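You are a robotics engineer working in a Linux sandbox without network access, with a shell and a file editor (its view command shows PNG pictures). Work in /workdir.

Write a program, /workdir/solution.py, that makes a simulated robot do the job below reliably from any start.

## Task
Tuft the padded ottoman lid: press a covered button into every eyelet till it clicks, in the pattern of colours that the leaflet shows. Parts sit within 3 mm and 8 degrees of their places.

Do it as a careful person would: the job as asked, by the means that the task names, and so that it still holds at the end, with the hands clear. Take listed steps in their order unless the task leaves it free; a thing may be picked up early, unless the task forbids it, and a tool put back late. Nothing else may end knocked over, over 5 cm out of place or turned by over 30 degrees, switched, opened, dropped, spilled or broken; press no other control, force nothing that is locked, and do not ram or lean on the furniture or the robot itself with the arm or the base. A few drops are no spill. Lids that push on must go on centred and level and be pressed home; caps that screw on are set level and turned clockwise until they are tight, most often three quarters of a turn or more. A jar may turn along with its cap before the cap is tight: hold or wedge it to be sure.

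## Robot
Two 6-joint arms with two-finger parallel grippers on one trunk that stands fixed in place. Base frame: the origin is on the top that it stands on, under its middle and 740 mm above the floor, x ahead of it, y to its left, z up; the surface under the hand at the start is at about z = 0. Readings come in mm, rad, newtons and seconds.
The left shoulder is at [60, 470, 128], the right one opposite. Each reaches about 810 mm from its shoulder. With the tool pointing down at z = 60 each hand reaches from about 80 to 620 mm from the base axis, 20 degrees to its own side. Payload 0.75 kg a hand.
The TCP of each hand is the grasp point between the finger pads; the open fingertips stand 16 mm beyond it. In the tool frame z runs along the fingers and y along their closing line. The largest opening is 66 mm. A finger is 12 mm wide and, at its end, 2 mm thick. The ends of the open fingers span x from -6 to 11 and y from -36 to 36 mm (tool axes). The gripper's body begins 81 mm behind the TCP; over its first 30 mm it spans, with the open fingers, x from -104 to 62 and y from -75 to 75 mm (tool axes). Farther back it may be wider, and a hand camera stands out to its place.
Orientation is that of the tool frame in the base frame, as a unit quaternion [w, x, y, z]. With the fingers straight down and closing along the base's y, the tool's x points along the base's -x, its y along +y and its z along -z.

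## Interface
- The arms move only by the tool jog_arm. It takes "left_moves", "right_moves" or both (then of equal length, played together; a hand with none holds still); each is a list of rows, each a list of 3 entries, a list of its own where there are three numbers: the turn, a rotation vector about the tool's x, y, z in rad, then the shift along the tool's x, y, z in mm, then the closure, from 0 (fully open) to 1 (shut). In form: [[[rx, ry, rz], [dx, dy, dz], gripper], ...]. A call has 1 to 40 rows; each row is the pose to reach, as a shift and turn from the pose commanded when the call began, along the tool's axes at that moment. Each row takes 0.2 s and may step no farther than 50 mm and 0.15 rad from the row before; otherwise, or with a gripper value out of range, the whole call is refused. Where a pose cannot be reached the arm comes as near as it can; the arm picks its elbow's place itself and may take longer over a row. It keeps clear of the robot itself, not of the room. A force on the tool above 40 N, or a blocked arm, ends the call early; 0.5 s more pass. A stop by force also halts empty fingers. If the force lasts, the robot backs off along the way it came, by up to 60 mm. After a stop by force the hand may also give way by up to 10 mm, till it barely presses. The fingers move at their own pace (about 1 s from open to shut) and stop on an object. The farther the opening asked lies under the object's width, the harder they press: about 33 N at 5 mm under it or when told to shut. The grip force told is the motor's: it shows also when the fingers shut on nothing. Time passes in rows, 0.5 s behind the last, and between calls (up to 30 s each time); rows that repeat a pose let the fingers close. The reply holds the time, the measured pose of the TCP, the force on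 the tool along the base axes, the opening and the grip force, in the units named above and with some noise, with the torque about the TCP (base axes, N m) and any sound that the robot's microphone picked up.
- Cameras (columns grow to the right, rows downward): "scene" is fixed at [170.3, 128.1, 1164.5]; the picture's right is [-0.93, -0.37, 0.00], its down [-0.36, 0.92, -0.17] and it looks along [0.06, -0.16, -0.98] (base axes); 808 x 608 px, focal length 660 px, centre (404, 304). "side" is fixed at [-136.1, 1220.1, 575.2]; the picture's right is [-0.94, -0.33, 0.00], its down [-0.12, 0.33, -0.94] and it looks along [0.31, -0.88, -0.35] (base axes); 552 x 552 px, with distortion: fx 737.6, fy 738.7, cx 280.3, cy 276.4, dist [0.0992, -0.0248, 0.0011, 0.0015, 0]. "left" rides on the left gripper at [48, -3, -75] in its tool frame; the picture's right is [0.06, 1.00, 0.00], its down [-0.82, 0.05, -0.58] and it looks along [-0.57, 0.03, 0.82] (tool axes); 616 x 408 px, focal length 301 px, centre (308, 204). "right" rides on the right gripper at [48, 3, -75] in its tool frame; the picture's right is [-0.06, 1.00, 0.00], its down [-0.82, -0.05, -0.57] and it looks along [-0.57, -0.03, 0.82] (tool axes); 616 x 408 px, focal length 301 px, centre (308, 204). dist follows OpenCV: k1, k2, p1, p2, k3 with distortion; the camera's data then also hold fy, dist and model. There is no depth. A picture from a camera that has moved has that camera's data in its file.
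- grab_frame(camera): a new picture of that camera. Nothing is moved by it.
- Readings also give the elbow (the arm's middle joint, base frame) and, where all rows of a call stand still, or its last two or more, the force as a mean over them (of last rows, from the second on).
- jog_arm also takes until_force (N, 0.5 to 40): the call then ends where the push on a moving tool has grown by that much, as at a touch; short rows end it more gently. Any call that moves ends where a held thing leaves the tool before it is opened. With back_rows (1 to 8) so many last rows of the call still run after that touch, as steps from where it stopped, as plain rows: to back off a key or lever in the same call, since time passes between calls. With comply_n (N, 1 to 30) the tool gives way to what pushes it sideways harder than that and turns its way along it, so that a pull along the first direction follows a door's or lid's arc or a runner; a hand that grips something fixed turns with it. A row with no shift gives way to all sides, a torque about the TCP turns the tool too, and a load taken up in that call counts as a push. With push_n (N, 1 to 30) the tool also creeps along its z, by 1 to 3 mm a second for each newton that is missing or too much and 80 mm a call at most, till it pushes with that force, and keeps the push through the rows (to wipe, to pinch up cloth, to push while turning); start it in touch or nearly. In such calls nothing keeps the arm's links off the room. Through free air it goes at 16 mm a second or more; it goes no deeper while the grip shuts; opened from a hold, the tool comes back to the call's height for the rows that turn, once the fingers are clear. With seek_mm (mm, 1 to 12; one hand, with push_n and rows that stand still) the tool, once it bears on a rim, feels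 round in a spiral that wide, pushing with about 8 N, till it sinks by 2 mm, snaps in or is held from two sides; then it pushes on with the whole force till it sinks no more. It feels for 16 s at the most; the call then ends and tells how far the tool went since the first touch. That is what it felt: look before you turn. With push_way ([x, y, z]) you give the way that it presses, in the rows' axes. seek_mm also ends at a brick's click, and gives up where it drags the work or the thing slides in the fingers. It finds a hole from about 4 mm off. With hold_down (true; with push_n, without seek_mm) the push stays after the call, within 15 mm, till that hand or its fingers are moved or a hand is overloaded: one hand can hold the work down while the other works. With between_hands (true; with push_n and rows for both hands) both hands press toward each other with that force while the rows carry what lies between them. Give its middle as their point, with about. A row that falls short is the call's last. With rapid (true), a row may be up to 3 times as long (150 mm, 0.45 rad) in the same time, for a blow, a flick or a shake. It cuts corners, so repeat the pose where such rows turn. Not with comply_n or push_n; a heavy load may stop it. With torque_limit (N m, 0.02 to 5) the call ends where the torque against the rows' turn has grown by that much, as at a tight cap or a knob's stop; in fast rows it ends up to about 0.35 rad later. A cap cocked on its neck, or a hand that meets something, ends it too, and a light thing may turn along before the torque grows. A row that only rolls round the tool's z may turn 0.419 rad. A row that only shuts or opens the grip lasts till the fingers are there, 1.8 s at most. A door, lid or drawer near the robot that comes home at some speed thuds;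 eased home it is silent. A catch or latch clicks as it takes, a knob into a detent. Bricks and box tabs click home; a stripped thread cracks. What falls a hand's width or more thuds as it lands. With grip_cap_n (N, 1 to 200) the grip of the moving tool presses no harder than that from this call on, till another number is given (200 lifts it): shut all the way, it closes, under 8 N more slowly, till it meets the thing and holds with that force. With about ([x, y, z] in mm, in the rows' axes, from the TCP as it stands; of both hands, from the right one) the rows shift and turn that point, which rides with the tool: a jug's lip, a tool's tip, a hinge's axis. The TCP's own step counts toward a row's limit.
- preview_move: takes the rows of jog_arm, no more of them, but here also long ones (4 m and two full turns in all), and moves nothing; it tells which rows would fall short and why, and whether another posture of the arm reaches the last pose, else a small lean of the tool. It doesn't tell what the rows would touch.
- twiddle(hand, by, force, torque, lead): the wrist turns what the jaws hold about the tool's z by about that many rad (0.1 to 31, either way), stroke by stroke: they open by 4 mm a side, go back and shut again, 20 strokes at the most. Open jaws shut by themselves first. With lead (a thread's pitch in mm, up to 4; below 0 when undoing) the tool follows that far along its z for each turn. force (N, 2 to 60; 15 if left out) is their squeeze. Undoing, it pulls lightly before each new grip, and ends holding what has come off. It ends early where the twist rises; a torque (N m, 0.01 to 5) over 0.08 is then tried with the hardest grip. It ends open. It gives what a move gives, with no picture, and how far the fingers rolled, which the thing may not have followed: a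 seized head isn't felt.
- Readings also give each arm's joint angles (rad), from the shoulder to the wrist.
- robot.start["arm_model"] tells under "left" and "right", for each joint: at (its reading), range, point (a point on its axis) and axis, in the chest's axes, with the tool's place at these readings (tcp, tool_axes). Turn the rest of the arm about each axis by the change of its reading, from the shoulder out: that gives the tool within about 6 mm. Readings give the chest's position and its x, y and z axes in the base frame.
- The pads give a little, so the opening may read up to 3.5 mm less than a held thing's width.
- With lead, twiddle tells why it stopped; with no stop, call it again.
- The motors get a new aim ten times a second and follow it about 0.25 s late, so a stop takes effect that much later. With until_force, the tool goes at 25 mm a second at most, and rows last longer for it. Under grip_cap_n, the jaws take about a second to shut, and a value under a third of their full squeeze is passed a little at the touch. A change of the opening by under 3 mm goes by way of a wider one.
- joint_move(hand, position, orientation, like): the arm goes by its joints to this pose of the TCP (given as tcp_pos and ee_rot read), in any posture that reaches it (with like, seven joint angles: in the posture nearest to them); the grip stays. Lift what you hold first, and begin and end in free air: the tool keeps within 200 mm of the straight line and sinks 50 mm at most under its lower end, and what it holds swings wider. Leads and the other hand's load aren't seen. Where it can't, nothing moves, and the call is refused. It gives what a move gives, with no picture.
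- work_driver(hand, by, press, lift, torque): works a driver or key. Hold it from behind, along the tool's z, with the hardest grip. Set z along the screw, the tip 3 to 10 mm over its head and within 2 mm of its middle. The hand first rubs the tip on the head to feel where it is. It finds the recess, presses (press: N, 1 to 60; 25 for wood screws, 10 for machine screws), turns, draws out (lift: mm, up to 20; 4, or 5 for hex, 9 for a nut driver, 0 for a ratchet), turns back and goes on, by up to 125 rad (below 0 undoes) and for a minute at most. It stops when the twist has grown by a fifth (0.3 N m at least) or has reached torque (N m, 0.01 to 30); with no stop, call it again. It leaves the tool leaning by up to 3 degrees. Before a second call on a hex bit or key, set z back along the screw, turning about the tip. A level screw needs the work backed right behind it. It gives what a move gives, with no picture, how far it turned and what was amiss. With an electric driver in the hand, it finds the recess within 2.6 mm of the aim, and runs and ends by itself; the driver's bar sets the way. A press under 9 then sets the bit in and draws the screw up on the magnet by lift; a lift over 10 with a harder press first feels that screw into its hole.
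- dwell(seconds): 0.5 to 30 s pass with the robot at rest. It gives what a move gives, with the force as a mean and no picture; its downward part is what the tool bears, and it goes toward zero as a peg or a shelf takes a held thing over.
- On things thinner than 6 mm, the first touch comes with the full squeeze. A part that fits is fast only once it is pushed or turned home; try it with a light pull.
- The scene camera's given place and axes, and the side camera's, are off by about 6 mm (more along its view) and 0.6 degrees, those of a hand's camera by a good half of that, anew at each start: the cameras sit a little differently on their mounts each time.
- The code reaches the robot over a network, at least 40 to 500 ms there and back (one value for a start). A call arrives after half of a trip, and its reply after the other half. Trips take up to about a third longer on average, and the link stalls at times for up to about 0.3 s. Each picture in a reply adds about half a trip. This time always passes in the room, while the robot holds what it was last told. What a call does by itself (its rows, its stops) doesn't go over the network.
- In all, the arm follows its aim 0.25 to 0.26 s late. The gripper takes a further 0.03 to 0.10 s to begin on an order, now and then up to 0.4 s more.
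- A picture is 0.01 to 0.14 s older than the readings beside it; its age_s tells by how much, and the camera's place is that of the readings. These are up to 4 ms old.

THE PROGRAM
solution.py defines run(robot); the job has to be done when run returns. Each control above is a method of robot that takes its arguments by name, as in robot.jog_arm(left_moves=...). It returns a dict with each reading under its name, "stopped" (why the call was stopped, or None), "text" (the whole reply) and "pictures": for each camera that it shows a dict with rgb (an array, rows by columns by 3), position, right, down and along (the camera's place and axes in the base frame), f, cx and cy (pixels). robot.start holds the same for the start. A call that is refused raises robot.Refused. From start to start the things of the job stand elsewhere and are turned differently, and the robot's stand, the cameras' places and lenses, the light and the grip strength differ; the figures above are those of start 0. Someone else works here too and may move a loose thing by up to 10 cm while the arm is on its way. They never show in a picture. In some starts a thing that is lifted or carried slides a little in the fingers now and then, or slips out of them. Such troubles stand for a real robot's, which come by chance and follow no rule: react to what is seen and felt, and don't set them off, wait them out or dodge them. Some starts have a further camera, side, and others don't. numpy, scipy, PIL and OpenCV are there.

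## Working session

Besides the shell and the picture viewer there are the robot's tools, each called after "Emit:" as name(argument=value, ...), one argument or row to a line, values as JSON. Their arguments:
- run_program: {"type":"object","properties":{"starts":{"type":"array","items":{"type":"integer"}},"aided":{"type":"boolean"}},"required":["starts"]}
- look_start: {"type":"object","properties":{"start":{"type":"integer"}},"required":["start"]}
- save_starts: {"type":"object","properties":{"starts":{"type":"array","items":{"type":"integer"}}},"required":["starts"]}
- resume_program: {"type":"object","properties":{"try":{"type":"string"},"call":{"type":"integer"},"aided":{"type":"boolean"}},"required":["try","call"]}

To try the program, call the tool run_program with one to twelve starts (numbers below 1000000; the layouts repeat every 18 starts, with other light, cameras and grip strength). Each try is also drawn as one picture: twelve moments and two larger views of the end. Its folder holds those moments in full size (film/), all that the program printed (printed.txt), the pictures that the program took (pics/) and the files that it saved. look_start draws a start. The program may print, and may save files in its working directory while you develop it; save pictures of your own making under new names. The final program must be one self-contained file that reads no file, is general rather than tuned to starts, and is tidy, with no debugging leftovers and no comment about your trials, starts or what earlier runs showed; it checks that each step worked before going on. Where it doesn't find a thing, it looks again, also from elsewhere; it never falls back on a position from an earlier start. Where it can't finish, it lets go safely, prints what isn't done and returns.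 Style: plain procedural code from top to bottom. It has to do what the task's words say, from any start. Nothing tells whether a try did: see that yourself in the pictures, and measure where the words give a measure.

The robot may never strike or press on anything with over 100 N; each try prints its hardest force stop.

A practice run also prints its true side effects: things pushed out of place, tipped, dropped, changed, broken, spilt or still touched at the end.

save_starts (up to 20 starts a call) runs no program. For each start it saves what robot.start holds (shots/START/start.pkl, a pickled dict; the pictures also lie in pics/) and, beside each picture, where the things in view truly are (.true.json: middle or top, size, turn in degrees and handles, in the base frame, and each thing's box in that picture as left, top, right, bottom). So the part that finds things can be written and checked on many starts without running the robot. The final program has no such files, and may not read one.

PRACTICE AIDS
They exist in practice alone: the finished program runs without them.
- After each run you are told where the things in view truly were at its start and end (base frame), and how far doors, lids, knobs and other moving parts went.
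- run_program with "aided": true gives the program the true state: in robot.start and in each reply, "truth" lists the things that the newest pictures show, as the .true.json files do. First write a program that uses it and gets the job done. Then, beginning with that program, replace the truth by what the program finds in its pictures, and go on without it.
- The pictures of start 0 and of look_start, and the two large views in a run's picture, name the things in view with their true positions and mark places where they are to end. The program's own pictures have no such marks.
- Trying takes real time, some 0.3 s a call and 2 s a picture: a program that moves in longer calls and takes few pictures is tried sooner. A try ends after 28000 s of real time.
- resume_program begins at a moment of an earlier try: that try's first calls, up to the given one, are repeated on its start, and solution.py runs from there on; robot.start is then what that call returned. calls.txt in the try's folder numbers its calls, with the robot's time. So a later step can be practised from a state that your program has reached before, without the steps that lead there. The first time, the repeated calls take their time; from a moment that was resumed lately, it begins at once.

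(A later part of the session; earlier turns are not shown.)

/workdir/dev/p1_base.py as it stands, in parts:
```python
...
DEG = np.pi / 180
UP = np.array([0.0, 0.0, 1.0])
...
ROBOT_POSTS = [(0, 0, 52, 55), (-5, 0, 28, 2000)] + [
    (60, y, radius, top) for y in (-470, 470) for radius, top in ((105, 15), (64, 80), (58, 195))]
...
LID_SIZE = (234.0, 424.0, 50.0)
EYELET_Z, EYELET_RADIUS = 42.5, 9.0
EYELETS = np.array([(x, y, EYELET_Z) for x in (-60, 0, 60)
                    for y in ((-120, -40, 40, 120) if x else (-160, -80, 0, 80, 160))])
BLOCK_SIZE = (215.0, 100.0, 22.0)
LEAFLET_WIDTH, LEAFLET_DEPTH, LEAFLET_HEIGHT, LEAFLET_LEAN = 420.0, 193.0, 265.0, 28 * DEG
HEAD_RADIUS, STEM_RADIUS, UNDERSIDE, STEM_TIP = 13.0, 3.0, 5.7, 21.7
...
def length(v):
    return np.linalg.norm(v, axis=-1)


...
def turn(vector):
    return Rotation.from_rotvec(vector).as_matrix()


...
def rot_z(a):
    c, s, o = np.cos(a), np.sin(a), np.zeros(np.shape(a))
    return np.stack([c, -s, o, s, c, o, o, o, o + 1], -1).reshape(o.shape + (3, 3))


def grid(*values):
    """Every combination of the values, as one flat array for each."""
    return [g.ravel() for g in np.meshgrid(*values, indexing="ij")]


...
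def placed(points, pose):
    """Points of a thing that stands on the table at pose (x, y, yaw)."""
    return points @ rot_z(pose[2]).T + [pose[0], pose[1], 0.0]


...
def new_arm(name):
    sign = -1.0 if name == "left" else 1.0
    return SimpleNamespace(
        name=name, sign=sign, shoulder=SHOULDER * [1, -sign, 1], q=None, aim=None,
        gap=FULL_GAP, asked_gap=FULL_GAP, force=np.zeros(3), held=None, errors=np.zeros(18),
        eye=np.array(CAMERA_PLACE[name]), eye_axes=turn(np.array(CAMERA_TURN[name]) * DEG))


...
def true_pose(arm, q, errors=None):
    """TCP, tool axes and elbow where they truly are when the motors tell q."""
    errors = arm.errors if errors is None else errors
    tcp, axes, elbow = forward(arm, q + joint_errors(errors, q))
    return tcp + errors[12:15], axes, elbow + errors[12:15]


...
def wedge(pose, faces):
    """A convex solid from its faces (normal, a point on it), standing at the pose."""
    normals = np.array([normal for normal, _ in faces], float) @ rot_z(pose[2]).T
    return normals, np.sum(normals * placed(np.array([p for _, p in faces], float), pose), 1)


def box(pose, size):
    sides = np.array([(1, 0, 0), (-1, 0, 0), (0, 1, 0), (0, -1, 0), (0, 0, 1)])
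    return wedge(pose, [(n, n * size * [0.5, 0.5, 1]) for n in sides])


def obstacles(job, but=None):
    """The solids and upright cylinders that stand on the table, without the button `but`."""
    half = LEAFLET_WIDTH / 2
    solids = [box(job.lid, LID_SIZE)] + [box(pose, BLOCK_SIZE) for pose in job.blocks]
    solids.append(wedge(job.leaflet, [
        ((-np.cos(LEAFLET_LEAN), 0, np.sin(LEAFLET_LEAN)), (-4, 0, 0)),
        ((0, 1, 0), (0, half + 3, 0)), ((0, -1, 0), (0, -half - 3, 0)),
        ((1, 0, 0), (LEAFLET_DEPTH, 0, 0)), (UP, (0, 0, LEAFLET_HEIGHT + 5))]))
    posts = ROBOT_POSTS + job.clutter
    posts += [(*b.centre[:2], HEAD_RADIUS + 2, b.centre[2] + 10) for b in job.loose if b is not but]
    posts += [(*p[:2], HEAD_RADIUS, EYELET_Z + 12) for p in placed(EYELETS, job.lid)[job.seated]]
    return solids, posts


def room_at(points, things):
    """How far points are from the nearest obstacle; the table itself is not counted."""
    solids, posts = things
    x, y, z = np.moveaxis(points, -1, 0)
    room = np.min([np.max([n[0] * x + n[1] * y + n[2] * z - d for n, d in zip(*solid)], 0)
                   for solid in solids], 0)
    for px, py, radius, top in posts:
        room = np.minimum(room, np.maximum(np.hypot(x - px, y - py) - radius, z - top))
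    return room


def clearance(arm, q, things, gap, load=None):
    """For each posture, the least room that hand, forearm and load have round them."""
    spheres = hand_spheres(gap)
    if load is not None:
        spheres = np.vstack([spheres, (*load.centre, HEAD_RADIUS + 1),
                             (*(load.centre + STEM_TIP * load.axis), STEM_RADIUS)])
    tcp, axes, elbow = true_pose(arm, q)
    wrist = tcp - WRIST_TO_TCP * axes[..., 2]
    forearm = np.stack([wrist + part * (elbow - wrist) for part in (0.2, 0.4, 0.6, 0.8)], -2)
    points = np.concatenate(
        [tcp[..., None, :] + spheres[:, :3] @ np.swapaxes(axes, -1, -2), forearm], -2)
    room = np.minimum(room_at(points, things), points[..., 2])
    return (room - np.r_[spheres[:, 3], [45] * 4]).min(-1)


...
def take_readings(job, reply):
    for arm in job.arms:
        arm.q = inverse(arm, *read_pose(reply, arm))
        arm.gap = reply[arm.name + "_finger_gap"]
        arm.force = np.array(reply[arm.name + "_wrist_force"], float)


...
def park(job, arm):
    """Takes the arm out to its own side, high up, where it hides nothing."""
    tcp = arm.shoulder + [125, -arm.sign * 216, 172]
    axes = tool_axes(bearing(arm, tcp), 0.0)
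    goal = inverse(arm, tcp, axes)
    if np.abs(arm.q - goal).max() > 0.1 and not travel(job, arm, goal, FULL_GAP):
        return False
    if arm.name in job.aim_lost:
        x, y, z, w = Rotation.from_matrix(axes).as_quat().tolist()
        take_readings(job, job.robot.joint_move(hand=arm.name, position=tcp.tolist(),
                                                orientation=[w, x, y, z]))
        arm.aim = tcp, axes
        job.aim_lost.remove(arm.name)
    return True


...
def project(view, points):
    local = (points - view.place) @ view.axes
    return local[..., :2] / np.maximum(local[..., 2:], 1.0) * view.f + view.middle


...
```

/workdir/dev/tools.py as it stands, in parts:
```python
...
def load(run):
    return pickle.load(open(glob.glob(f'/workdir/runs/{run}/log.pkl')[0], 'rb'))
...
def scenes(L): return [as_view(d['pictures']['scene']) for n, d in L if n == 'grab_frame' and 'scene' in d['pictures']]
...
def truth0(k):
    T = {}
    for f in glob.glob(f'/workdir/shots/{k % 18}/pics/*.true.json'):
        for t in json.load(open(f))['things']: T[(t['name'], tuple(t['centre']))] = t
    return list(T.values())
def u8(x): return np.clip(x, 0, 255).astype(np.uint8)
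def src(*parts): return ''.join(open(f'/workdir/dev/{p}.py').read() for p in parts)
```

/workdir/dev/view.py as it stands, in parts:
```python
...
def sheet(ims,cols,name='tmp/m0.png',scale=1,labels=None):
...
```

View /workdir/tmp/m0.png

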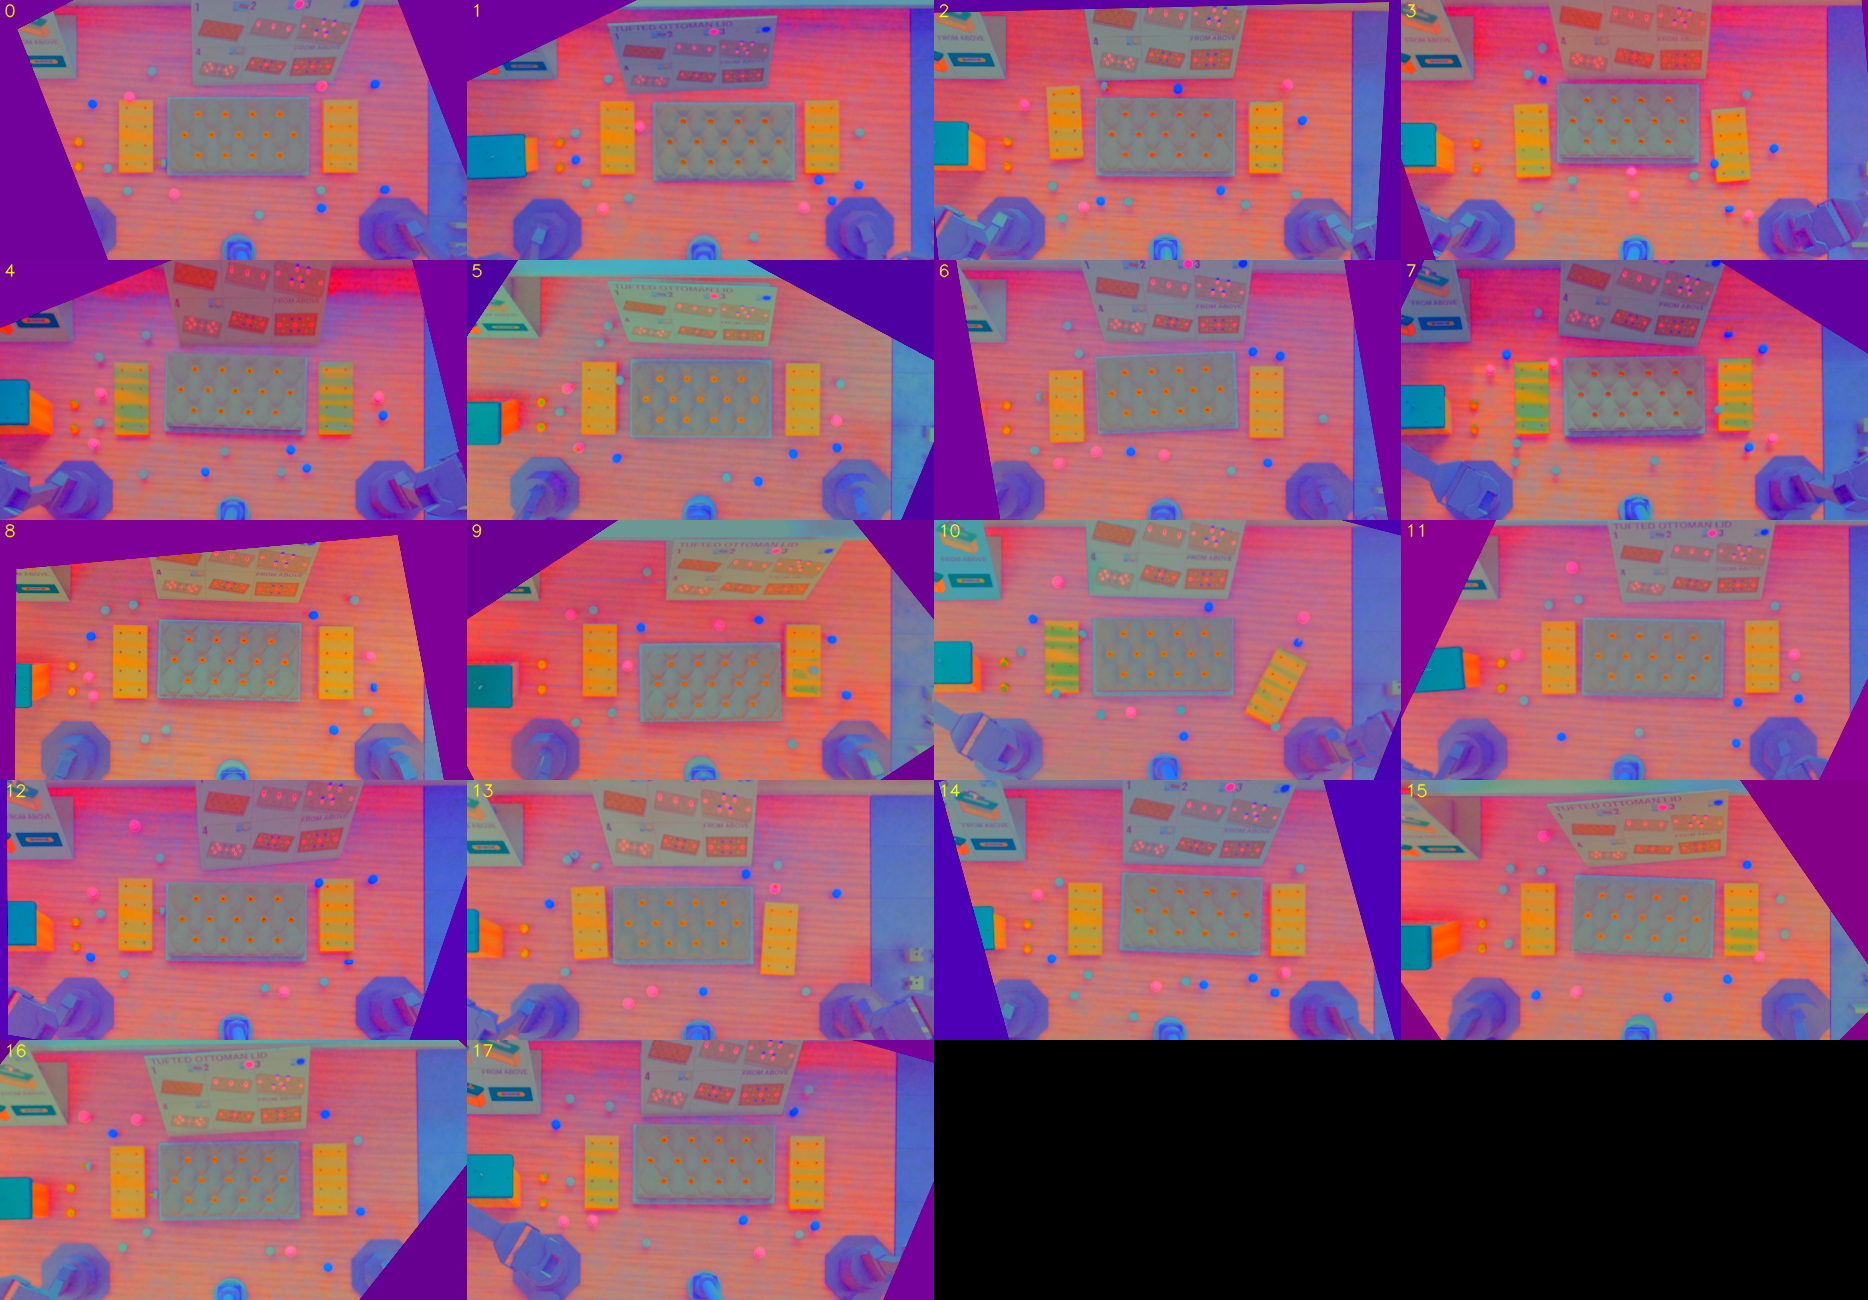

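```bash
cd /workdir; python3 - <<'E'
s=open('dev/p1_base.py').read()
s=s.replace('''    solids = [box(job.lid, LID_SIZE)] + [box(pose, BLOCK_SIZE) for pose in job.blocks]
    solids.append(wedge(job.leaflet, [
        ((-np.cos(LEAFLET_LEAN), 0, np.sin(LEAFLET_LEAN)), (-4, 0, 0)),
        ((0, 1, 0), (0, half + 3, 0)), ((0, -1, 0), (0, -half - 3, 0)),
        ((1, 0, 0), (LEAFLET_DEPTH, 0, 0)), (UP, (0, 0, LEAFLET_HEIGHT + 5))]))
    posts = ROBOT_POSTS + job.clutter
    posts += [(*b.centre[:2], HEAD_RADIUS + 2, b.centre[2] + 10) for b in job.loose if b is not but]
''','''    solids = [box(job.lid, LID_SIZE)] + [box(pose, BLOCK_SIZE) for pose in job.blocks]
    solids += [box(pose, size) for pose, size in job.clutter]
    solids.append(wedge(job.leaflet, [
        ((-np.cos(LEAFLET_LEAN), 0, np.sin(LEAFLET_LEAN)), (-4, 0, 0)),
        ((0, 1, 0), (0, half + 3, 0)), ((0, -1, 0), (0, -half - 3, 0)),
        ((1, 0, 0), (LEAFLET_DEPTH, 0, 0)), (UP, (0, 0, LEAFLET_HEIGHT + 5))]))
    posts = ROBOT_POSTS + [(*b.centre[:2], HEAD_RADIUS + 2, b.centre[2] + 10)
                           for b in job.loose if b is not but]
''')
s=s.replace('''    half = LEAFLET_WIDTH / 2
    solids =''','''    if job.lid is None:
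        return [], ROBOT_POSTS
    half = LEAFLET_WIDTH / 2
    solids =''')
s=s.replace('''    room = np.min([np.max([n[0] * x + n[1] * y + n[2] * z - d for n, d in zip(*solid)], 0)
                   for solid in solids], 0)
''','''    room = np.full(x.shape, np.inf)
    for normals, offsets in solids:
        beyond = np.tensordot(normals, points, (1, -1)).T - offsets
        room = np.minimum(room, beyond.T.max(0))
''')
s=s.replace('''def clearance(arm, q, things, gap, load=None):
    """For each posture, the least room that hand, forearm and load have round them."""
    spheres''','''def arm_spheres(arm, q, gap, load=None):
    """Middles and radii of the spheres that cover hand, forearm and load."""
    spheres''')
s=s.replace('''    points = np.concatenate(
        [tcp[..., None, :] + spheres[:, :3] @ np.swapaxes(axes, -1, -2), forearm], -2)
    room = np.minimum(room_at(points, things), points[..., 2])
    return (room - np.r_[spheres[:, 3], [45] * 4]).min(-1)
''','''    hand = tcp[..., None, :] + spheres[:, :3] @ np.swapaxes(axes, -1, -2)
    return np.concatenate([hand, forearm], -2), np.r_[spheres[:, 3], [45] * 4]


def clearance(arm, q, things, gap, load=None):
    """For each posture, the least room that hand, forearm and load have round them."""
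    points, radii = arm_spheres(arm, q, gap, load)
    return (np.minimum(room_at(points, things), points[..., 2]) - radii).min(-1)
''')
s=s.replace("[125, -arm.sign * 216, 172]","[110, -arm.sign * 225, 205]")
open('dev/p1_base.py','w').write(s)
E
cat > dev/p2_scene.py <<'E'


# ---------------------------------------------------------------- the view from above

CELL = 2.0
MAP_X, MAP_Y = np.meshgrid(np.arange(720, 0, -CELL), np.arange(680, -680, -CELL), indexing="ij")
MAP_Z = 22.0


def sample(picture, pixels):
    """A one-channel picture's values at pixels (column, row)."""
    return map_coordinates(picture, [pixels[..., 1], pixels[..., 0]], order=1, mode="nearest")


def map_points(z):
    return np.stack([MAP_X, MAP_Y, np.full(MAP_X.shape, z)], -1)


def map_cells(view, points):
    """The cells (column, row) of the map in which the scene camera shows the points."""
    flat = points + (view.place - points) * (MAP_Z - points[..., 2:]) / (view.place[2] - points[..., 2:])
    return np.stack([MAP_Y[0, 0] - flat[..., 1], MAP_X[0, 0] - flat[..., 0]], -1) / CELL


def map_point(view, cell, z):
    """The point at height z that a cell of the map shows."""
    flat = np.array([MAP_X[0, 0] - cell[1] * CELL, MAP_Y[0, 0] - cell[0] * CELL, MAP_Z])
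    return flat + (view.place - flat) * (z - MAP_Z) / (view.place[2] - MAP_Z)


def top_map(view):
    """The picture as a map of the table, in log colours, and which cells it covers."""
    pixels = project(view, map_points(MAP_Z)).astype(np.float32)
    rgb = cv2.remap(view.rgb, pixels, None, cv2.INTER_LINEAR, borderMode=cv2.BORDER_REPLICATE)
    covered = np.all((pixels > 1) & (pixels < np.array(view.rgb.shape[1::-1]) - 2), -1)
    return np.log(rgb + 4), covered


def blur(picture, sigma):
    return cv2.GaussianBlur(picture.astype(np.float32), (0, 0), sigma)


def tints(logs):
    """Redness, blueness and lightness of log colours."""
    return logs[..., 0] - logs[..., 1], logs[..., 2] - logs[..., 1], logs[..., 1]


def best_pose(view, picture, points, weights, middle, reach, step):
    """The pose of a thing at which the map's values at its points, weighted, are highest."""
    step = np.array([step, step, step / length(points[:, :2]).max()])
    for _ in range(4):
        x, y = grid(*(m + np.arange(-r, r + s / 2, s) for m, r, s in zip(middle[:2], reach, step)))
        shifts = np.stack([x, y, 0 * x], -1)[:, None]
        yaws = middle[2] + np.arange(-reach[2], reach[2] + step[2] / 2, step[2])
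        scores = np.array([sample(picture, map_cells(view, points @ rot_z(yaw).T + shifts)) @ weights
                           for yaw in yaws])
        i, j = np.unravel_index(scores.argmax(), scores.shape)
        middle, reach, step = np.array([x[j], y[j], yaws[i]]), step * 1.2, step * 0.4
    return middle, scores[i, j]


def spots(logs):
    """How much each cell differs from its surroundings, as eyelets and buttons do."""
    return length(blur(logs, 4.5 / CELL) - blur(logs, 13 / CELL))


def find_lid(view, logs):
    """The lid's pose, from its lattice of spots with plain cloth between them."""
    cloth = np.array([(x, y, LID_SIZE[2]) for x in (-60, 0, 60)
                      for y in ((-160, -80, 0, 80, 160) if x else (-120, -40, 40, 120))])
    weights = np.r_[np.full(len(EYELETS), 1 / len(EYELETS)), np.full(len(cloth), -1 / len(cloth))]
    pose, score = best_pose(view, np.tanh(spots(logs) / 0.35), np.vstack([EYELETS, cloth]), weights,
                            (360, 0, 0), (180, 240, 35 * DEG), 7.0)
    return pose if score > 0.2 else None


def find_leaflet(view, redness, lid):
    """The middle of the leaflet's foot and its yaw, from its outline against the wood."""
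    half = LEAFLET_WIDTH / 2
    outline = [(y, 0, 0, 1) for y in np.linspace(-half + 8, half - 8, 18)]
    outline += [(side * half, up, -side, 0) for side in (-1, 1) for up in np.linspace(8, 150, 9)]
    points = np.array([on_leaflet(y + dy * d, up + dup * d)
                       for y, up, dy, dup in outline for d in (5, -5)])
    paper = blur(np.clip((0.095 - redness) / 0.07, 0, 1), 2.5 / CELL)
    pose, score = best_pose(view, paper, points, np.tile([1, -1], len(outline)) / len(outline),
                            (lid[0] + 230, 0, 0), (115, 240, 16 * DEG), 6.0)
    return pose if score > 0.2 else None


def on_leaflet(y, up):
    """A point of the leaflet's face, from the middle of its foot."""
    return np.array([up * np.sin(LEAFLET_LEAN), y, up * np.cos(LEAFLET_LEAN)])


def blobs(mask, least):
    """Outlines of a mask's patches that are at least so many mm thick."""
    size = int(least / CELL) | 1
    mask = cv2.morphologyEx(mask.astype(np.uint8), cv2.MORPH_OPEN, np.ones((size, size), np.uint8))
    return cv2.findContours(mask, cv2.RETR_EXTERNAL, cv2.CHAIN_APPROX_NONE)[0]


def find_blocks(view, blueness, light):
    wood = (blur(blueness, 1) < -0.11) & (light > np.median(light) + 0.15)
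    blocks = []
    for outline in blobs(wood, 10):
        corners = np.array([map_point(view, c, BLOCK_SIZE[2] - 4)
                            for c in cv2.boxPoints(cv2.minAreaRect(outline))])
        long, short = sorted(np.diff(corners[:3], axis=0), key=length, reverse=True)
        if abs(length(long) - BLOCK_SIZE[0]) < 25 and abs(length(short) - BLOCK_SIZE[1]) < 25:
            blocks.append(np.r_[corners.mean(0)[:2], np.arctan2(long[1], long[0])])
    return blocks


def cover(view, points, grow):
    """The cells of the map that a convex thing with these corners hides."""
    mask = np.zeros(MAP_X.shape, np.uint8)
    hull = cv2.convexHull(np.round(map_cells(view, points)).astype(np.int32))
    cv2.fillConvexPoly(mask, hull, 1)
    cv2.polylines(mask, [hull], True, 1, max(1, int(2 * grow / CELL)))
    return mask > 0


def box_corners(pose, size):
    return placed(np.array(list(itertools.product((-0.5, 0.5), (-0.5, 0.5), (0, 1)))) * size, pose)


def robot_cover(job, view):
    hidden = cover(view, np.array([(0, 0, 0), (0, 0, 60.0)]), 56)
    for arm in job.arms:
        foot, elbow = arm.shoulder * [1, 1, 0], true_pose(arm, arm.q)[2]
        hidden |= cover(view, foot[None], 102) | cover(view, np.array([foot, arm.shoulder]), 70)
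        hidden |= cover(view, np.array([arm.shoulder, elbow]), 55)
        hidden |= cover(view, np.vstack([arm_spheres(arm, arm.q, arm.gap)[0], elbow]), 45)
    return hidden


def find_clutter(view, redness, blueness, unknown):
    """Boxes (pose, size) round whatever else stands about; big things count as tall."""
    redness, blueness = blur(redness, 1.5), blur(blueness, 1.5)
    other = ((redness < 0.04) & (blueness < 0.09)) | (redness < -0.2) | (blueness < -0.25)
    joined = cv2.morphologyEx((other & unknown).astype(np.uint8), cv2.MORPH_CLOSE, np.ones((5, 5)))
    boxes = []
    for outline in blobs(joined, 14):
        x, y, w, h = cv2.boundingRect(outline)
        tall = max(w, h) * CELL > 55
        middle = map_point(view, (x + w / 2, y + h / 2), 0 if tall else 10)
        boxes.append(((*middle[:2], 0.0), (h * CELL, w * CELL, 270 if tall else 25)))
    return boxes


def colour_marks(redness, blueness, light):
    """For each colour of button, a measure that is about 1 higher on it than round it."""
    return {"red": np.clip((redness - 0.1) / 0.45, 0, 1.2) * (blueness > -0.25),
            "blue": np.clip((blueness - 0.05) / 0.3, 0, 1.2) * (redness > -0.45),
            "white": 1.5 * light - 4 * np.abs(redness + 0.01) - 4 * np.maximum(-blueness, 0)
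            - 4 * np.maximum(blueness - 0.15, 0)}


def round_about(picture, radius, count, share):
    """For each cell, a quantile of the values on a circle round it."""
    turns = np.arange(count) * 2 * np.pi / count
    steps = np.round(np.c_[np.cos(turns), np.sin(turns)] * radius / CELL).astype(int)
    return np.sort([np.roll(picture, step, (0, 1)) for step in steps], 0)[int(share * count)]


def find_buttons(job, view, marks, open_ground):
    """Whatever looks like a button, the likeliest first."""
    found = []
    for colour, mark in marks.items():
        mark = blur(mark, 0.8)
        around = round_about(mark, 19, 16, 0.6)
        score = blur(round_about(mark, 7, 8, 0.3) - around, 1.2) * open_ground
        peaks = (score > 0.2) & (score == cv2.dilate(score, np.ones((9, 9))))
        for row, column in np.argwhere(peaks):
            ray = [map_point(view, (column, row), z) for z in (57.0, 28.0, 22.0)]
            under = [room_at(point - 12 * UP, (obstacles(job)[0][:1 + len(job.blocks)], [])) < 0
                     for point in ray[:2]]
            found.append(SimpleNamespace(colour=colour, score=score[row, column], axis=-UP,
                                         centre=ray[(under + [True]).index(True)]))
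    found.sort(key=lambda b: -b.score)
    return [b for k, b in enumerate(found)
            if all(length(b.centre - other.centre) > 17 for other in found[:k])]


def survey(job):
    """Finds lid, leaflet, blocks, buttons and clutter in a new picture from above."""
    view = take_picture(job, "scene")
    if job.scene is not None:
        view.place, view.axes = job.scene
    logs, covered = top_map(view)
    lid = find_lid(view, logs)
    if lid is None:
        return None
    logs -= np.median(logs[cover(view, box_corners(lid, (150, 340, 45)), 0)], 0)
    redness, blueness, light = tints(logs)
    leaflet = find_leaflet(view, redness, lid)
    if leaflet is None:
        return None
    if job.lid is None or length(placed(EYELETS, lid) - placed(EYELETS, job.lid)).max() > 5:
        job.lid = lid
    job.leaflet, job.blocks = leaflet, find_blocks(view, blueness, light)

    face = np.array([on_leaflet(side * LEAFLET_WIDTH / 2, up) for side in (-1, 1) for up in (0, 300)])
    face = placed(face, leaflet)
    ground = covered & ~robot_cover(job, view) & ~cover(view, face, 0)
    unknown = ground & ~cover(view, np.vstack([face, face * [1, 1, 0]]), 25)
    for pose, size in [(lid, LID_SIZE)] + [(pose, BLOCK_SIZE) for pose in job.blocks]:
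        unknown &= ~cover(view, box_corners(pose, size), 8)
    job.loose = []
    buttons = find_buttons(job, view, colour_marks(redness, blueness, light), ground)
    for button in buttons:
        unknown &= ~cover(view, button.centre[None], 20 * (button.score > 0.45))
    job.clutter = find_clutter(view, redness, blueness, unknown)
    tall = [box(pose, size) for pose, size in job.clutter if size[2] > 50], []
    seated = placed(EYELETS, job.lid)[job.seated]
    job.loose = [b for b in buttons if room_at(b.centre, tall) > 5
                 and np.all(length((seated - b.centre)[:, :2]) > 14)]
    return view


def true_scene_camera(job, view, seen_lid):
    """Corrects the scene camera's pose so that it shows the eyelets where the hands do."""
    spot = spots(top_map(view)[0])
    rows, columns = grid(np.arange(-4, 5), np.arange(-4, 5))
    pixels = []
    for cell in map_cells(view, placed(EYELETS, seen_lid)):
        near = cell + np.c_[columns, rows]
        weights = np.maximum(sample(spot, near) - 0.5 * sample(spot, near).max(), 0)
        pixels.append(project(view, map_point(view, weights @ near / weights.sum(), EYELET_Z)))

    def moved(x):
        return SimpleNamespace(f=view.f, middle=view.middle, place=view.place + x[:3] * [5, 5, 10],
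                               axes=turn(x[3:] * 0.008) @ view.axes)

    fit = least_squares(lambda x: np.r_[(project(moved(x), placed(EYELETS, job.lid))
                                         - pixels).ravel() / 0.3, x], np.zeros(6), loss="soft_l1")
    job.scene = moved(fit.x).place, moved(fit.x).axes
E
cat > tmp/t3.py <<'E'
import sys; sys.path.insert(0,'/workdir/dev')
from tools import *
exec(src('p1_base','p2_scene'))
ims=[]
ks=[int(a) for a in sys.argv[1:]] or range(18)
for k in ks:
    L=load(f'00[78]_start{k}'); v=scenes(L)[0]
    last=[d for n,d in L if 'left_tcp_pos' in d][-1]
    job=SimpleNamespace(arms=[new_arm('left'),new_arm('right')],lid=None,scene=None,seated=np.zeros(13,bool),clutter=[],loose=[])
    take_readings(job,last)
    take_picture=lambda job,name: SimpleNamespace(**vars(v))
    T=truth0(k); lid=[t for t in T if 'lid' in t['name']][0]
    t0=time.time(); view=survey(job); dt=time.time()-t0
    seen=job.lid; job.lid=np.array([*lid['centre'][:2],seen[2]+np.clip(((lid['yaw']+180)%180-90)*DEG-seen[2],-1,1)])
    e0=seen-job.lid
    true_scene_camera(job,view,seen); view=survey(job)
    B=np.array([t['centre'] for t in T if t['name']=='covered button'])
    d=np.array([length((B-b.centre)[:,:2]).min() for b in job.loose]); sc=np.array([b.score for b in job.loose])
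    bl=[(np.array(t['centre'][:2]),t['yaw']) for t in T if 'button block' in t['name']]
    be=[min((p[:2]-c for p in job.blocks),key=length).round(0).tolist() for c,_ in bl]
    le=[(job.leaflet[:2]+96*np.array([np.cos(job.leaflet[2]),np.sin(job.leaflet[2])])-t['centre'][:2]).round(0).tolist()+[round(job.leaflet[2]/DEG-t['yaw']-90)] for t in T if t['name']=='leaflet']
    print(k,'%.1fs'%dt,'lid',e0[:2].round(0),'n',(d<12).sum(),''.join(sorted(b.colour[0] for b,x in zip(job.loose,d) if x<12)),'err %.1f %.1f'%(np.median(d[d<12]),d[d<12].max()),'minscore %.2f'%sc[d<12].min(),'false',[(b.colour[0],round(float(b.score),2)) for b,x in zip(job.loose,d) if x>=12][:4],len(job.blocks),be,le)
    im=u8(np.exp(top_map(view)[0])-4).copy()
    def poly(P,c): cv2.polylines(im,[np.round(map_cells(view,P)).astype(np.int32)],True,c,1)
    for pose,size in job.clutter+[(job.lid,LID_SIZE)]+[(b,BLOCK_SIZE) for b in job.blocks]:
        poly(box_corners(pose,(size[0],size[1],size[2] if size[2]<60 else 0))[[1,3,7,5]],(255,0,255) if size[2]>60 else (0,255,0))
    poly(placed(np.array([on_leaflet(s*210,u) for s,u in((-1,0),(1,0),(1,300),(-1,300))]),job.leaflet),(255,255,0))
    for b,x in zip(job.loose,d): cv2.circle(im,tuple(np.round(map_cells(view,b.centre)).astype(int).tolist()),10,(0,255,255) if x<12 else (255,0,0),1)
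    ims.append(im)
sheet(ims,3,'tmp/m0.png',labels=list(ks),scale=0.9)
E
python3 tmp/t3.py
```

```text
0 1.6s lid [  8. -12.] n 13 bbbbrrrwwwwww err 2.0 7.1 minscore 0.74 false [('w', 1.04), ('w', 0.7), ('w', 0.67), ('w', 0.65)] 2 [[-1.0, -3.0], [-0.0, 2.0]] []
1 1.7s lid [ 5. -3.] n 13 bbbbrrrwwwwww err 2.2 4.1 minscore 1.02 false [('w', 1.51), ('w', 1.41), ('w', 1.35), ('w', 1.34)] 2 [[1.0, -2.0]] [[-0.0, 1.0, 0]]
2 1.8s lid [ 5. 10.] n 13 bbbbrrrwwwwww err 1.0 4.5 minscore 1.04 false [('w', 1.04), ('w', 0.99), ('w', 0.91), ('w', 0.88)] 2 [[-1.0, 1.0], [1.0, -1.0]] []
3 1.5s lid [6. 2.] n 13 bbbbrrrwwwwww err 4.2 10.0 minscore 1.03 false [('w', 1.4), ('w', 1.25), ('w', 1.18), ('w', 1.07)] 2 [[-1.0, -3.0], [-0.0, 1.0]] []
4 1.5s lid [ 1. -3.] n 13 bbbbrrrwwwwww err 1.4 7.3 minscore 1.05 false [('w', 1.31), ('w', 1.08), ('w', 1.07), ('w', 1.01)] 1 [[0.0, 1.0]] [[98.0, 17.0, 1]]
5 1.2s lid [ 1. -2.] n 13 bbbbrrrwwwwww err 2.2 7.8 minscore 1.03 false [('w', 1.67), ('w', 1.55), ('w', 1.3), ('w', 1.26)] 2 [[-1.0, 1.0], [-2.0, 0.0]] []
6 1.6s lid [-7.  9.] n 13 bbbbrrrwwwwww err 2.0 6.1 minscore 1.05 false [('w', 1.0), ('w', 0.95), ('w', 0.7), ('w', 0.69)] 2 [[-0.0, 2.0], [-1.0, -1.0]] []
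7 1.7s lid [7. 9.] n 13 bbbbrrrwwwwww err 1.4 8.9 minscore 0.99 false [('w', 1.59), ('w', 1.32), ('w', 1.16), ('w', 1.11)] 1 [[1.0, -612.0]] [[2.0, -1.0, 0]]
8 1.7s lid [-10.  -3.] n 13 bbbbrrrwwwwww err 2.8 10.4 minscore 1.04 false [('w', 1.14), ('w', 1.06), ('w', 0.91), ('w', 0.69)] 2 [[-1.0, 3.0], [-0.0, -1.0]] []
9 1.6s lid [-4. -4.] n 13 bbbbrrrwwwwww err 1.4 3.6 minscore 1.07 false [('w', 1.83), ('w', 1.51), ('w', 1.39), ('w', 1.39)] 2 [[-4.0, -2.0], [-2.0, -1.0]] []
10 1.5s lid [ 8. 10.] n 13 bbbbrrrwwwwww err 2.2 7.2 minscore 0.95 false [('w', 1.65), ('w', 1.1), ('w', 0.84), ('w', 0.79)] 2 [[0.0, 0.0], [2.0, -2.0]] []
11 1.5s lid [ 6. 19.] n 13 bbbbrrrwwwwww err 3.6 5.1 minscore 1.07 false [('w', 0.94), ('w', 0.73), ('w', 0.68), ('w', 0.65)] 2 [[2.0, -1.0], [-2.0, 2.0]] []
12 1.7s lid [10. -7.] n 13 bbbbrrrwwwwww err 3.2 11.7 minscore 0.62 false [('w', 0.79), ('w', 0.78), ('w', 0.72), ('w', 0.71)] 2 [[1.0, 1.0]] [[1.0, -2.0, -1]]
13 1.5s lid [-11.   4.] n 13 bbbbrrrwwwwww err 2.2 7.2 minscore 1.05 false [('w', 0.78), ('w', 0.68), ('w', 0.64), ('w', 0.64)] 2 [[-1.0, -1.0], [2.0, 3.0]] []
14 1.6s lid [-2. -2.] n 13 bbbbrrrwwwwww err 1.4 4.2 minscore 1.05 false [('w', 0.92), ('w', 0.82), ('w', 0.8), ('w', 0.76)] 2 [[1.0, 0.0], [-2.0, -2.0]] []
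15 1.6s lid [ -0. -17.] n 13 bbbbrrrwwwwww err 2.2 4.1 minscore 1.06 false [('w', 1.12), ('w', 1.12), ('w', 1.08), ('w', 1.07)] 2 [[-3.0, 3.0], [-1.0, -0.0]] []
16 1.8s lid [-6. 10.] n 13 bbbbrrrwwwwww err 1.0 10.0 minscore 0.71 false [('w', 0.81), ('w', 0.79), ('w', 0.67), ('w', 0.66)] 2 [[-1.0, 1.0]] [[0.0, 0.0, 0]]
17 1.7s lid [20. -6.] n 13 bbbbrrrwwwwww err 2.2 8.1 minscore 1.02 false [('w', 0.88), ('w', 0.85), ('w', 0.84), ('w', 0.82)] 2 [[-2.0, -3.0]] [[2.0, 2.0, 0]]
```

View /workdir/tmp/m0.png

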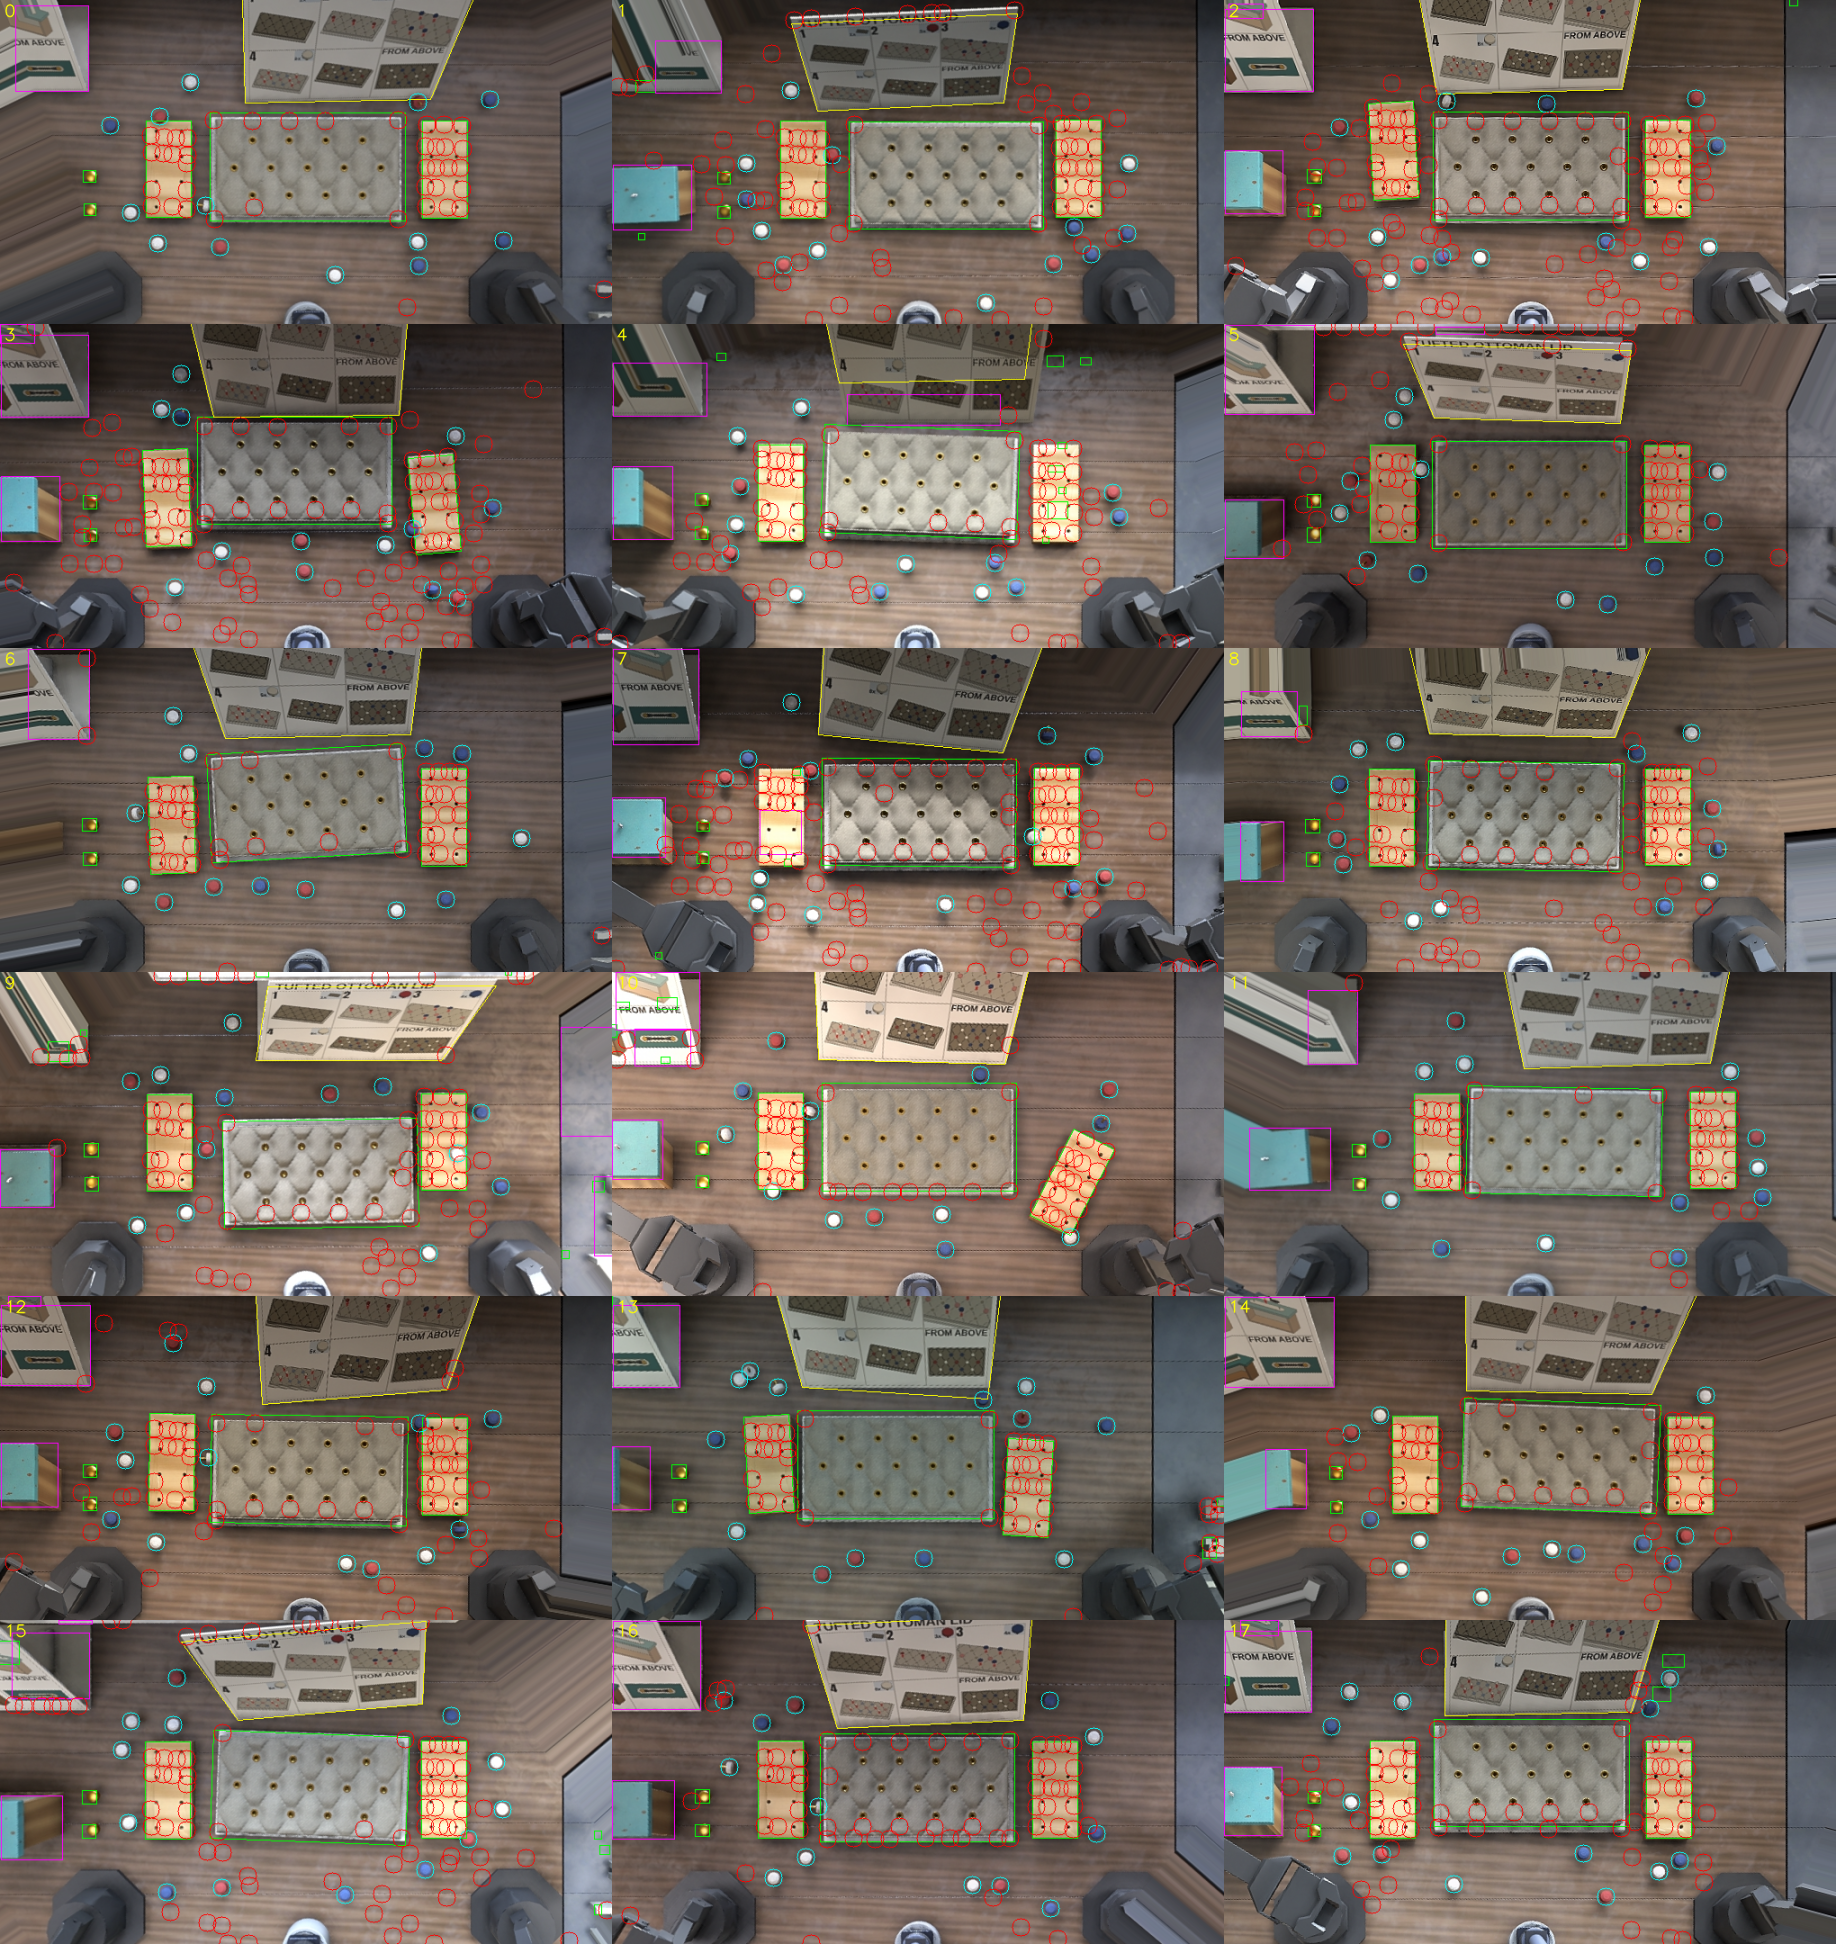

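```bash
cd /workdir; python3 - <<'E'
s=open('dev/p2_scene.py').read()
def rep(a,b,cnt=1):
    global s
    assert s.count(a)>=1,a
    s=s.replace(a,b)
rep('''def find_leaflet(view, redness, lid):''','''def woodiness(logs):
    """About 0.11 on the bare table, in glare too, and near 0 on paper and cloth."""
    redness, blueness, _ = tints(logs)
    return redness + 0.45 * np.minimum(blueness, 0.15)


def find_leaflet(view, logs, lid):''')
rep('''    paper = blur(np.clip((0.095 - redness) / 0.07, 0, 1), 2.5 / CELL)
''','''    paper = blur(np.clip((0.11 - woodiness(logs)) / 0.09, 0, 1), 2 / CELL)
    paper += 0.3 * blur(tints(logs)[2], 2 / CELL)
''')
rep('''def find_blocks(view, blueness, light):
    wood = (blur(blueness, 1) < -0.11) & (light > np.median(light) + 0.15)
    blocks = []
    for outline in blobs(wood, 10):''','''def find_blocks(view, logs):
    """The poses of the blocks of pale wood."""
    _, blueness, light = tints(blur(logs, 0.7))
    lighter = light - np.median(light)
    pale = (lighter > 0.15) & (blueness < np.interp(lighter, (0.3, 0.6), (-0.12, -0.045)))
    blocks = []
    for outline in blobs(cv2.morphologyEx(pale.astype(np.uint8), cv2.MORPH_CLOSE, np.ones((3, 3))), 14):''')
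a=s.index('def find_clutter'); b=s.index('def round_about')
s=s[:a]+'''def find_clutter(view, logs, unknown, lid):
    """Boxes (pose, size) round whatever else stands about; big things count as tall."""
    logs = blur(logs, 1.5)
    redness, blueness, _ = tints(logs)
    other = ((woodiness(logs) < 0.05) & (blueness < 0.09)) | (redness < -0.2) | (blueness < -0.25)
    joined = cv2.morphologyEx((other & unknown).astype(np.uint8), cv2.MORPH_CLOSE, np.ones((9, 9)))
    boxes = []
    for outline in blobs(joined, 14):
        x, y, w, h = cv2.boundingRect(outline)
        size = np.array([h * CELL, w * CELL, 25.0])
        middle = map_point(view, (x + w / 2, y + h / 2), 8.0)
        if size.max() > 55:
            behind = np.array([0, 100.0, 0])
            middle, size = middle + np.sign(middle[1] - lid[1]) * behind / 2, size + behind + [0, 0, 245]
        boxes.append(((*middle[:2], 0.0), size))
    return boxes


def colour_marks(logs):
    """For each colour of button, a measure that is about 1 higher on it than round it."""
    redness, blueness, light = tints(logs)
    tinted = np.maximum(redness - 0.03, -0.1 - redness) + np.maximum(-0.01 - blueness, blueness - 0.17)
    neutral = np.clip(1 - np.maximum(redness - 0.02, -0.1 - redness) / 0.08, 0, 1) \\
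        * np.clip(1 - np.maximum(-blueness, blueness - 0.15) / 0.08, 0, 1)
    return {"red": np.clip((redness - 0.1) / 0.45, 0, 1.2) * (blueness > -0.25),
            "blue": np.clip((blueness - 0.05) / 0.3, 0, 1.2) * (redness > -0.45),
            "white": np.maximum(neutral * (0.5 + 1.5 * (light - blur(light, 20 / CELL))), 0)}


'''+s[b:]
rep('''    tinted = np.maximum(redness - 0.03, -0.1 - redness) + np.maximum(-0.01 - blueness, blueness - 0.17)
''','')
rep("round_about(mark, 19, 16, 0.6)","round_about(mark, 18, 16, 0.7)")
rep('''    redness, blueness, light = tints(logs)
    leaflet = find_leaflet(view, redness, lid)''','''    leaflet = find_leaflet(view, logs, lid)''')
rep("find_blocks(view, blueness, light)","find_blocks(view, logs)")
rep('''    buttons = find_buttons(job, view, colour_marks(redness, blueness, light), ground)''','''    rim = cover(view, box_corners(lid, LID_SIZE - np.array([8, 8, 0])), 0) \\
        & ~cover(view, box_corners(lid, (190, 380, 50))[1::2], 0)
    buttons = find_buttons(job, view, colour_marks(logs), ground & ~rim)''')
rep("find_clutter(view, redness, blueness, unknown)","find_clutter(view, logs, unknown, lid)")
rep("for up in (0, 300)])","for up in (0, 330)])")
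open('dev/p2_scene.py','w').write(s)
E
python3 tmp/t3.py
```

```text
0 1.7s lid [  8. -12.] n 13 bbbbrrrwwwwww err 2.0 7.1 minscore 0.35 false [('w', 0.8)] 2 [[1.0, -3.0], [1.0, 2.0]] []
1 1.6s lid [ 5. -3.] n 13 bbbbrrrwwwwww err 2.2 3.6 minscore 0.73 false [] 2 [[2.0, -2.0]] [[-0.0, 1.0, 1]]
2 1.6s lid [ 5. 10.] n 13 bbbbrrrwwwwww err 1.0 4.5 minscore 0.70 false [] 2 [[1.0, 0.0], [1.0, -1.0]] []
3 1.5s lid [6. 2.] n 13 bbbbrrrwwwwww err 4.1 10.0 minscore 0.63 false [('w', 0.87), ('w', 0.37), ('w', 0.2)] 2 [[2.0, -2.0], [-1.0, 1.0]] []
4 1.6s lid [ 1. -3.] n 13 bbbbrrrwwwwww err 1.4 6.1 minscore 0.78 false [('w', 0.61), ('w', 0.59), ('w', 0.58), ('w', 0.36)] 2 [[2.0, 1.0]] [[3.0, -1.0, 0]]
5 1.6s lid [ 1. -2.] n 13 bbbbrrrwwwwww err 2.2 7.8 minscore 0.85 false [('w', 0.5), ('w', 0.36), ('w', 0.32), ('w', 0.22)] 2 [[-2.0, 2.0], [-2.0, -1.0]] []
6 1.6s lid [-7.  9.] n 13 bbbbrrrwwwwww err 2.0 6.1 minscore 0.79 false [('w', 0.63)] 2 [[-0.0, 2.0], [1.0, -1.0]] []
7 1.6s lid [7. 9.] n 13 bbbbrrrwwwwww err 2.0 8.9 minscore 0.64 false [('w', 0.29), ('w', 0.28)] 2 [[1.0, -1.0]] [[2.0, -1.0, 0]]
8 1.5s lid [-10.  -3.] n 13 bbbbrrrwwwwww err 2.2 10.4 minscore 0.78 false [('w', 0.23), ('w', 0.21)] 2 [[-1.0, 3.0], [-0.0, -2.0]] []
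9 1.6s lid [-4. -4.] n 13 bbbbrrrwwwwww err 1.4 3.6 minscore 0.81 false [('w', 0.23), ('w', 0.22), ('w', 0.21), ('w', 0.21)] 2 [[-3.0, -2.0], [-2.0, -1.0]] []
10 1.5s lid [ 8. 10.] n 13 bbbbrrrwwwwww err 2.2 7.2 minscore 0.72 false [('w', 0.23)] 2 [[1.0, 0.0], [2.0, -2.0]] []
11 1.5s lid [ 6. 19.] n 13 bbbbrrrwwwwww err 3.6 5.1 minscore 0.76 false [] 2 [[2.0, -1.0], [-3.0, 2.0]] []
12 1.6s lid [10. -7.] n 12 bbbbrrrwwwww err 3.0 11.7 minscore 0.77 false [('w', 0.27), ('w', 0.25)] 2 [[2.0, 1.0]] [[1.0, -2.0, 0]]
13 1.6s lid [-11.   4.] n 13 bbbbrrrwwwwww err 2.8 7.2 minscore 0.71 false [] 2 [[2.0, -1.0], [2.0, 3.0]] []
14 1.6s lid [-2. -2.] n 13 bbbbrrrwwwwww err 1.0 3.2 minscore 0.73 false [] 2 [[1.0, 0.0], [1.0, -2.0]] []
15 1.5s lid [ -0. -17.] n 13 bbbbrrrwwwwww err 2.2 3.6 minscore 0.75 false [('w', 0.23)] 2 [[-2.0, 2.0], [-1.0, -1.0]] []
16 1.5s lid [-6. 10.] n 12 bbbbrrrwwwww err 1.0 10.0 minscore 0.75 false [('w', 0.35)] 2 [[-1.0, 1.0]] [[0.0, 0.0, 0]]
17 1.5s lid [20. -6.] n 13 bbbbrrrwwwwww err 2.2 10.0 minscore 0.82 false [('w', 0.31)] 2 [[2.0, -3.0]] [[2.0, 1.0, 0]]
```

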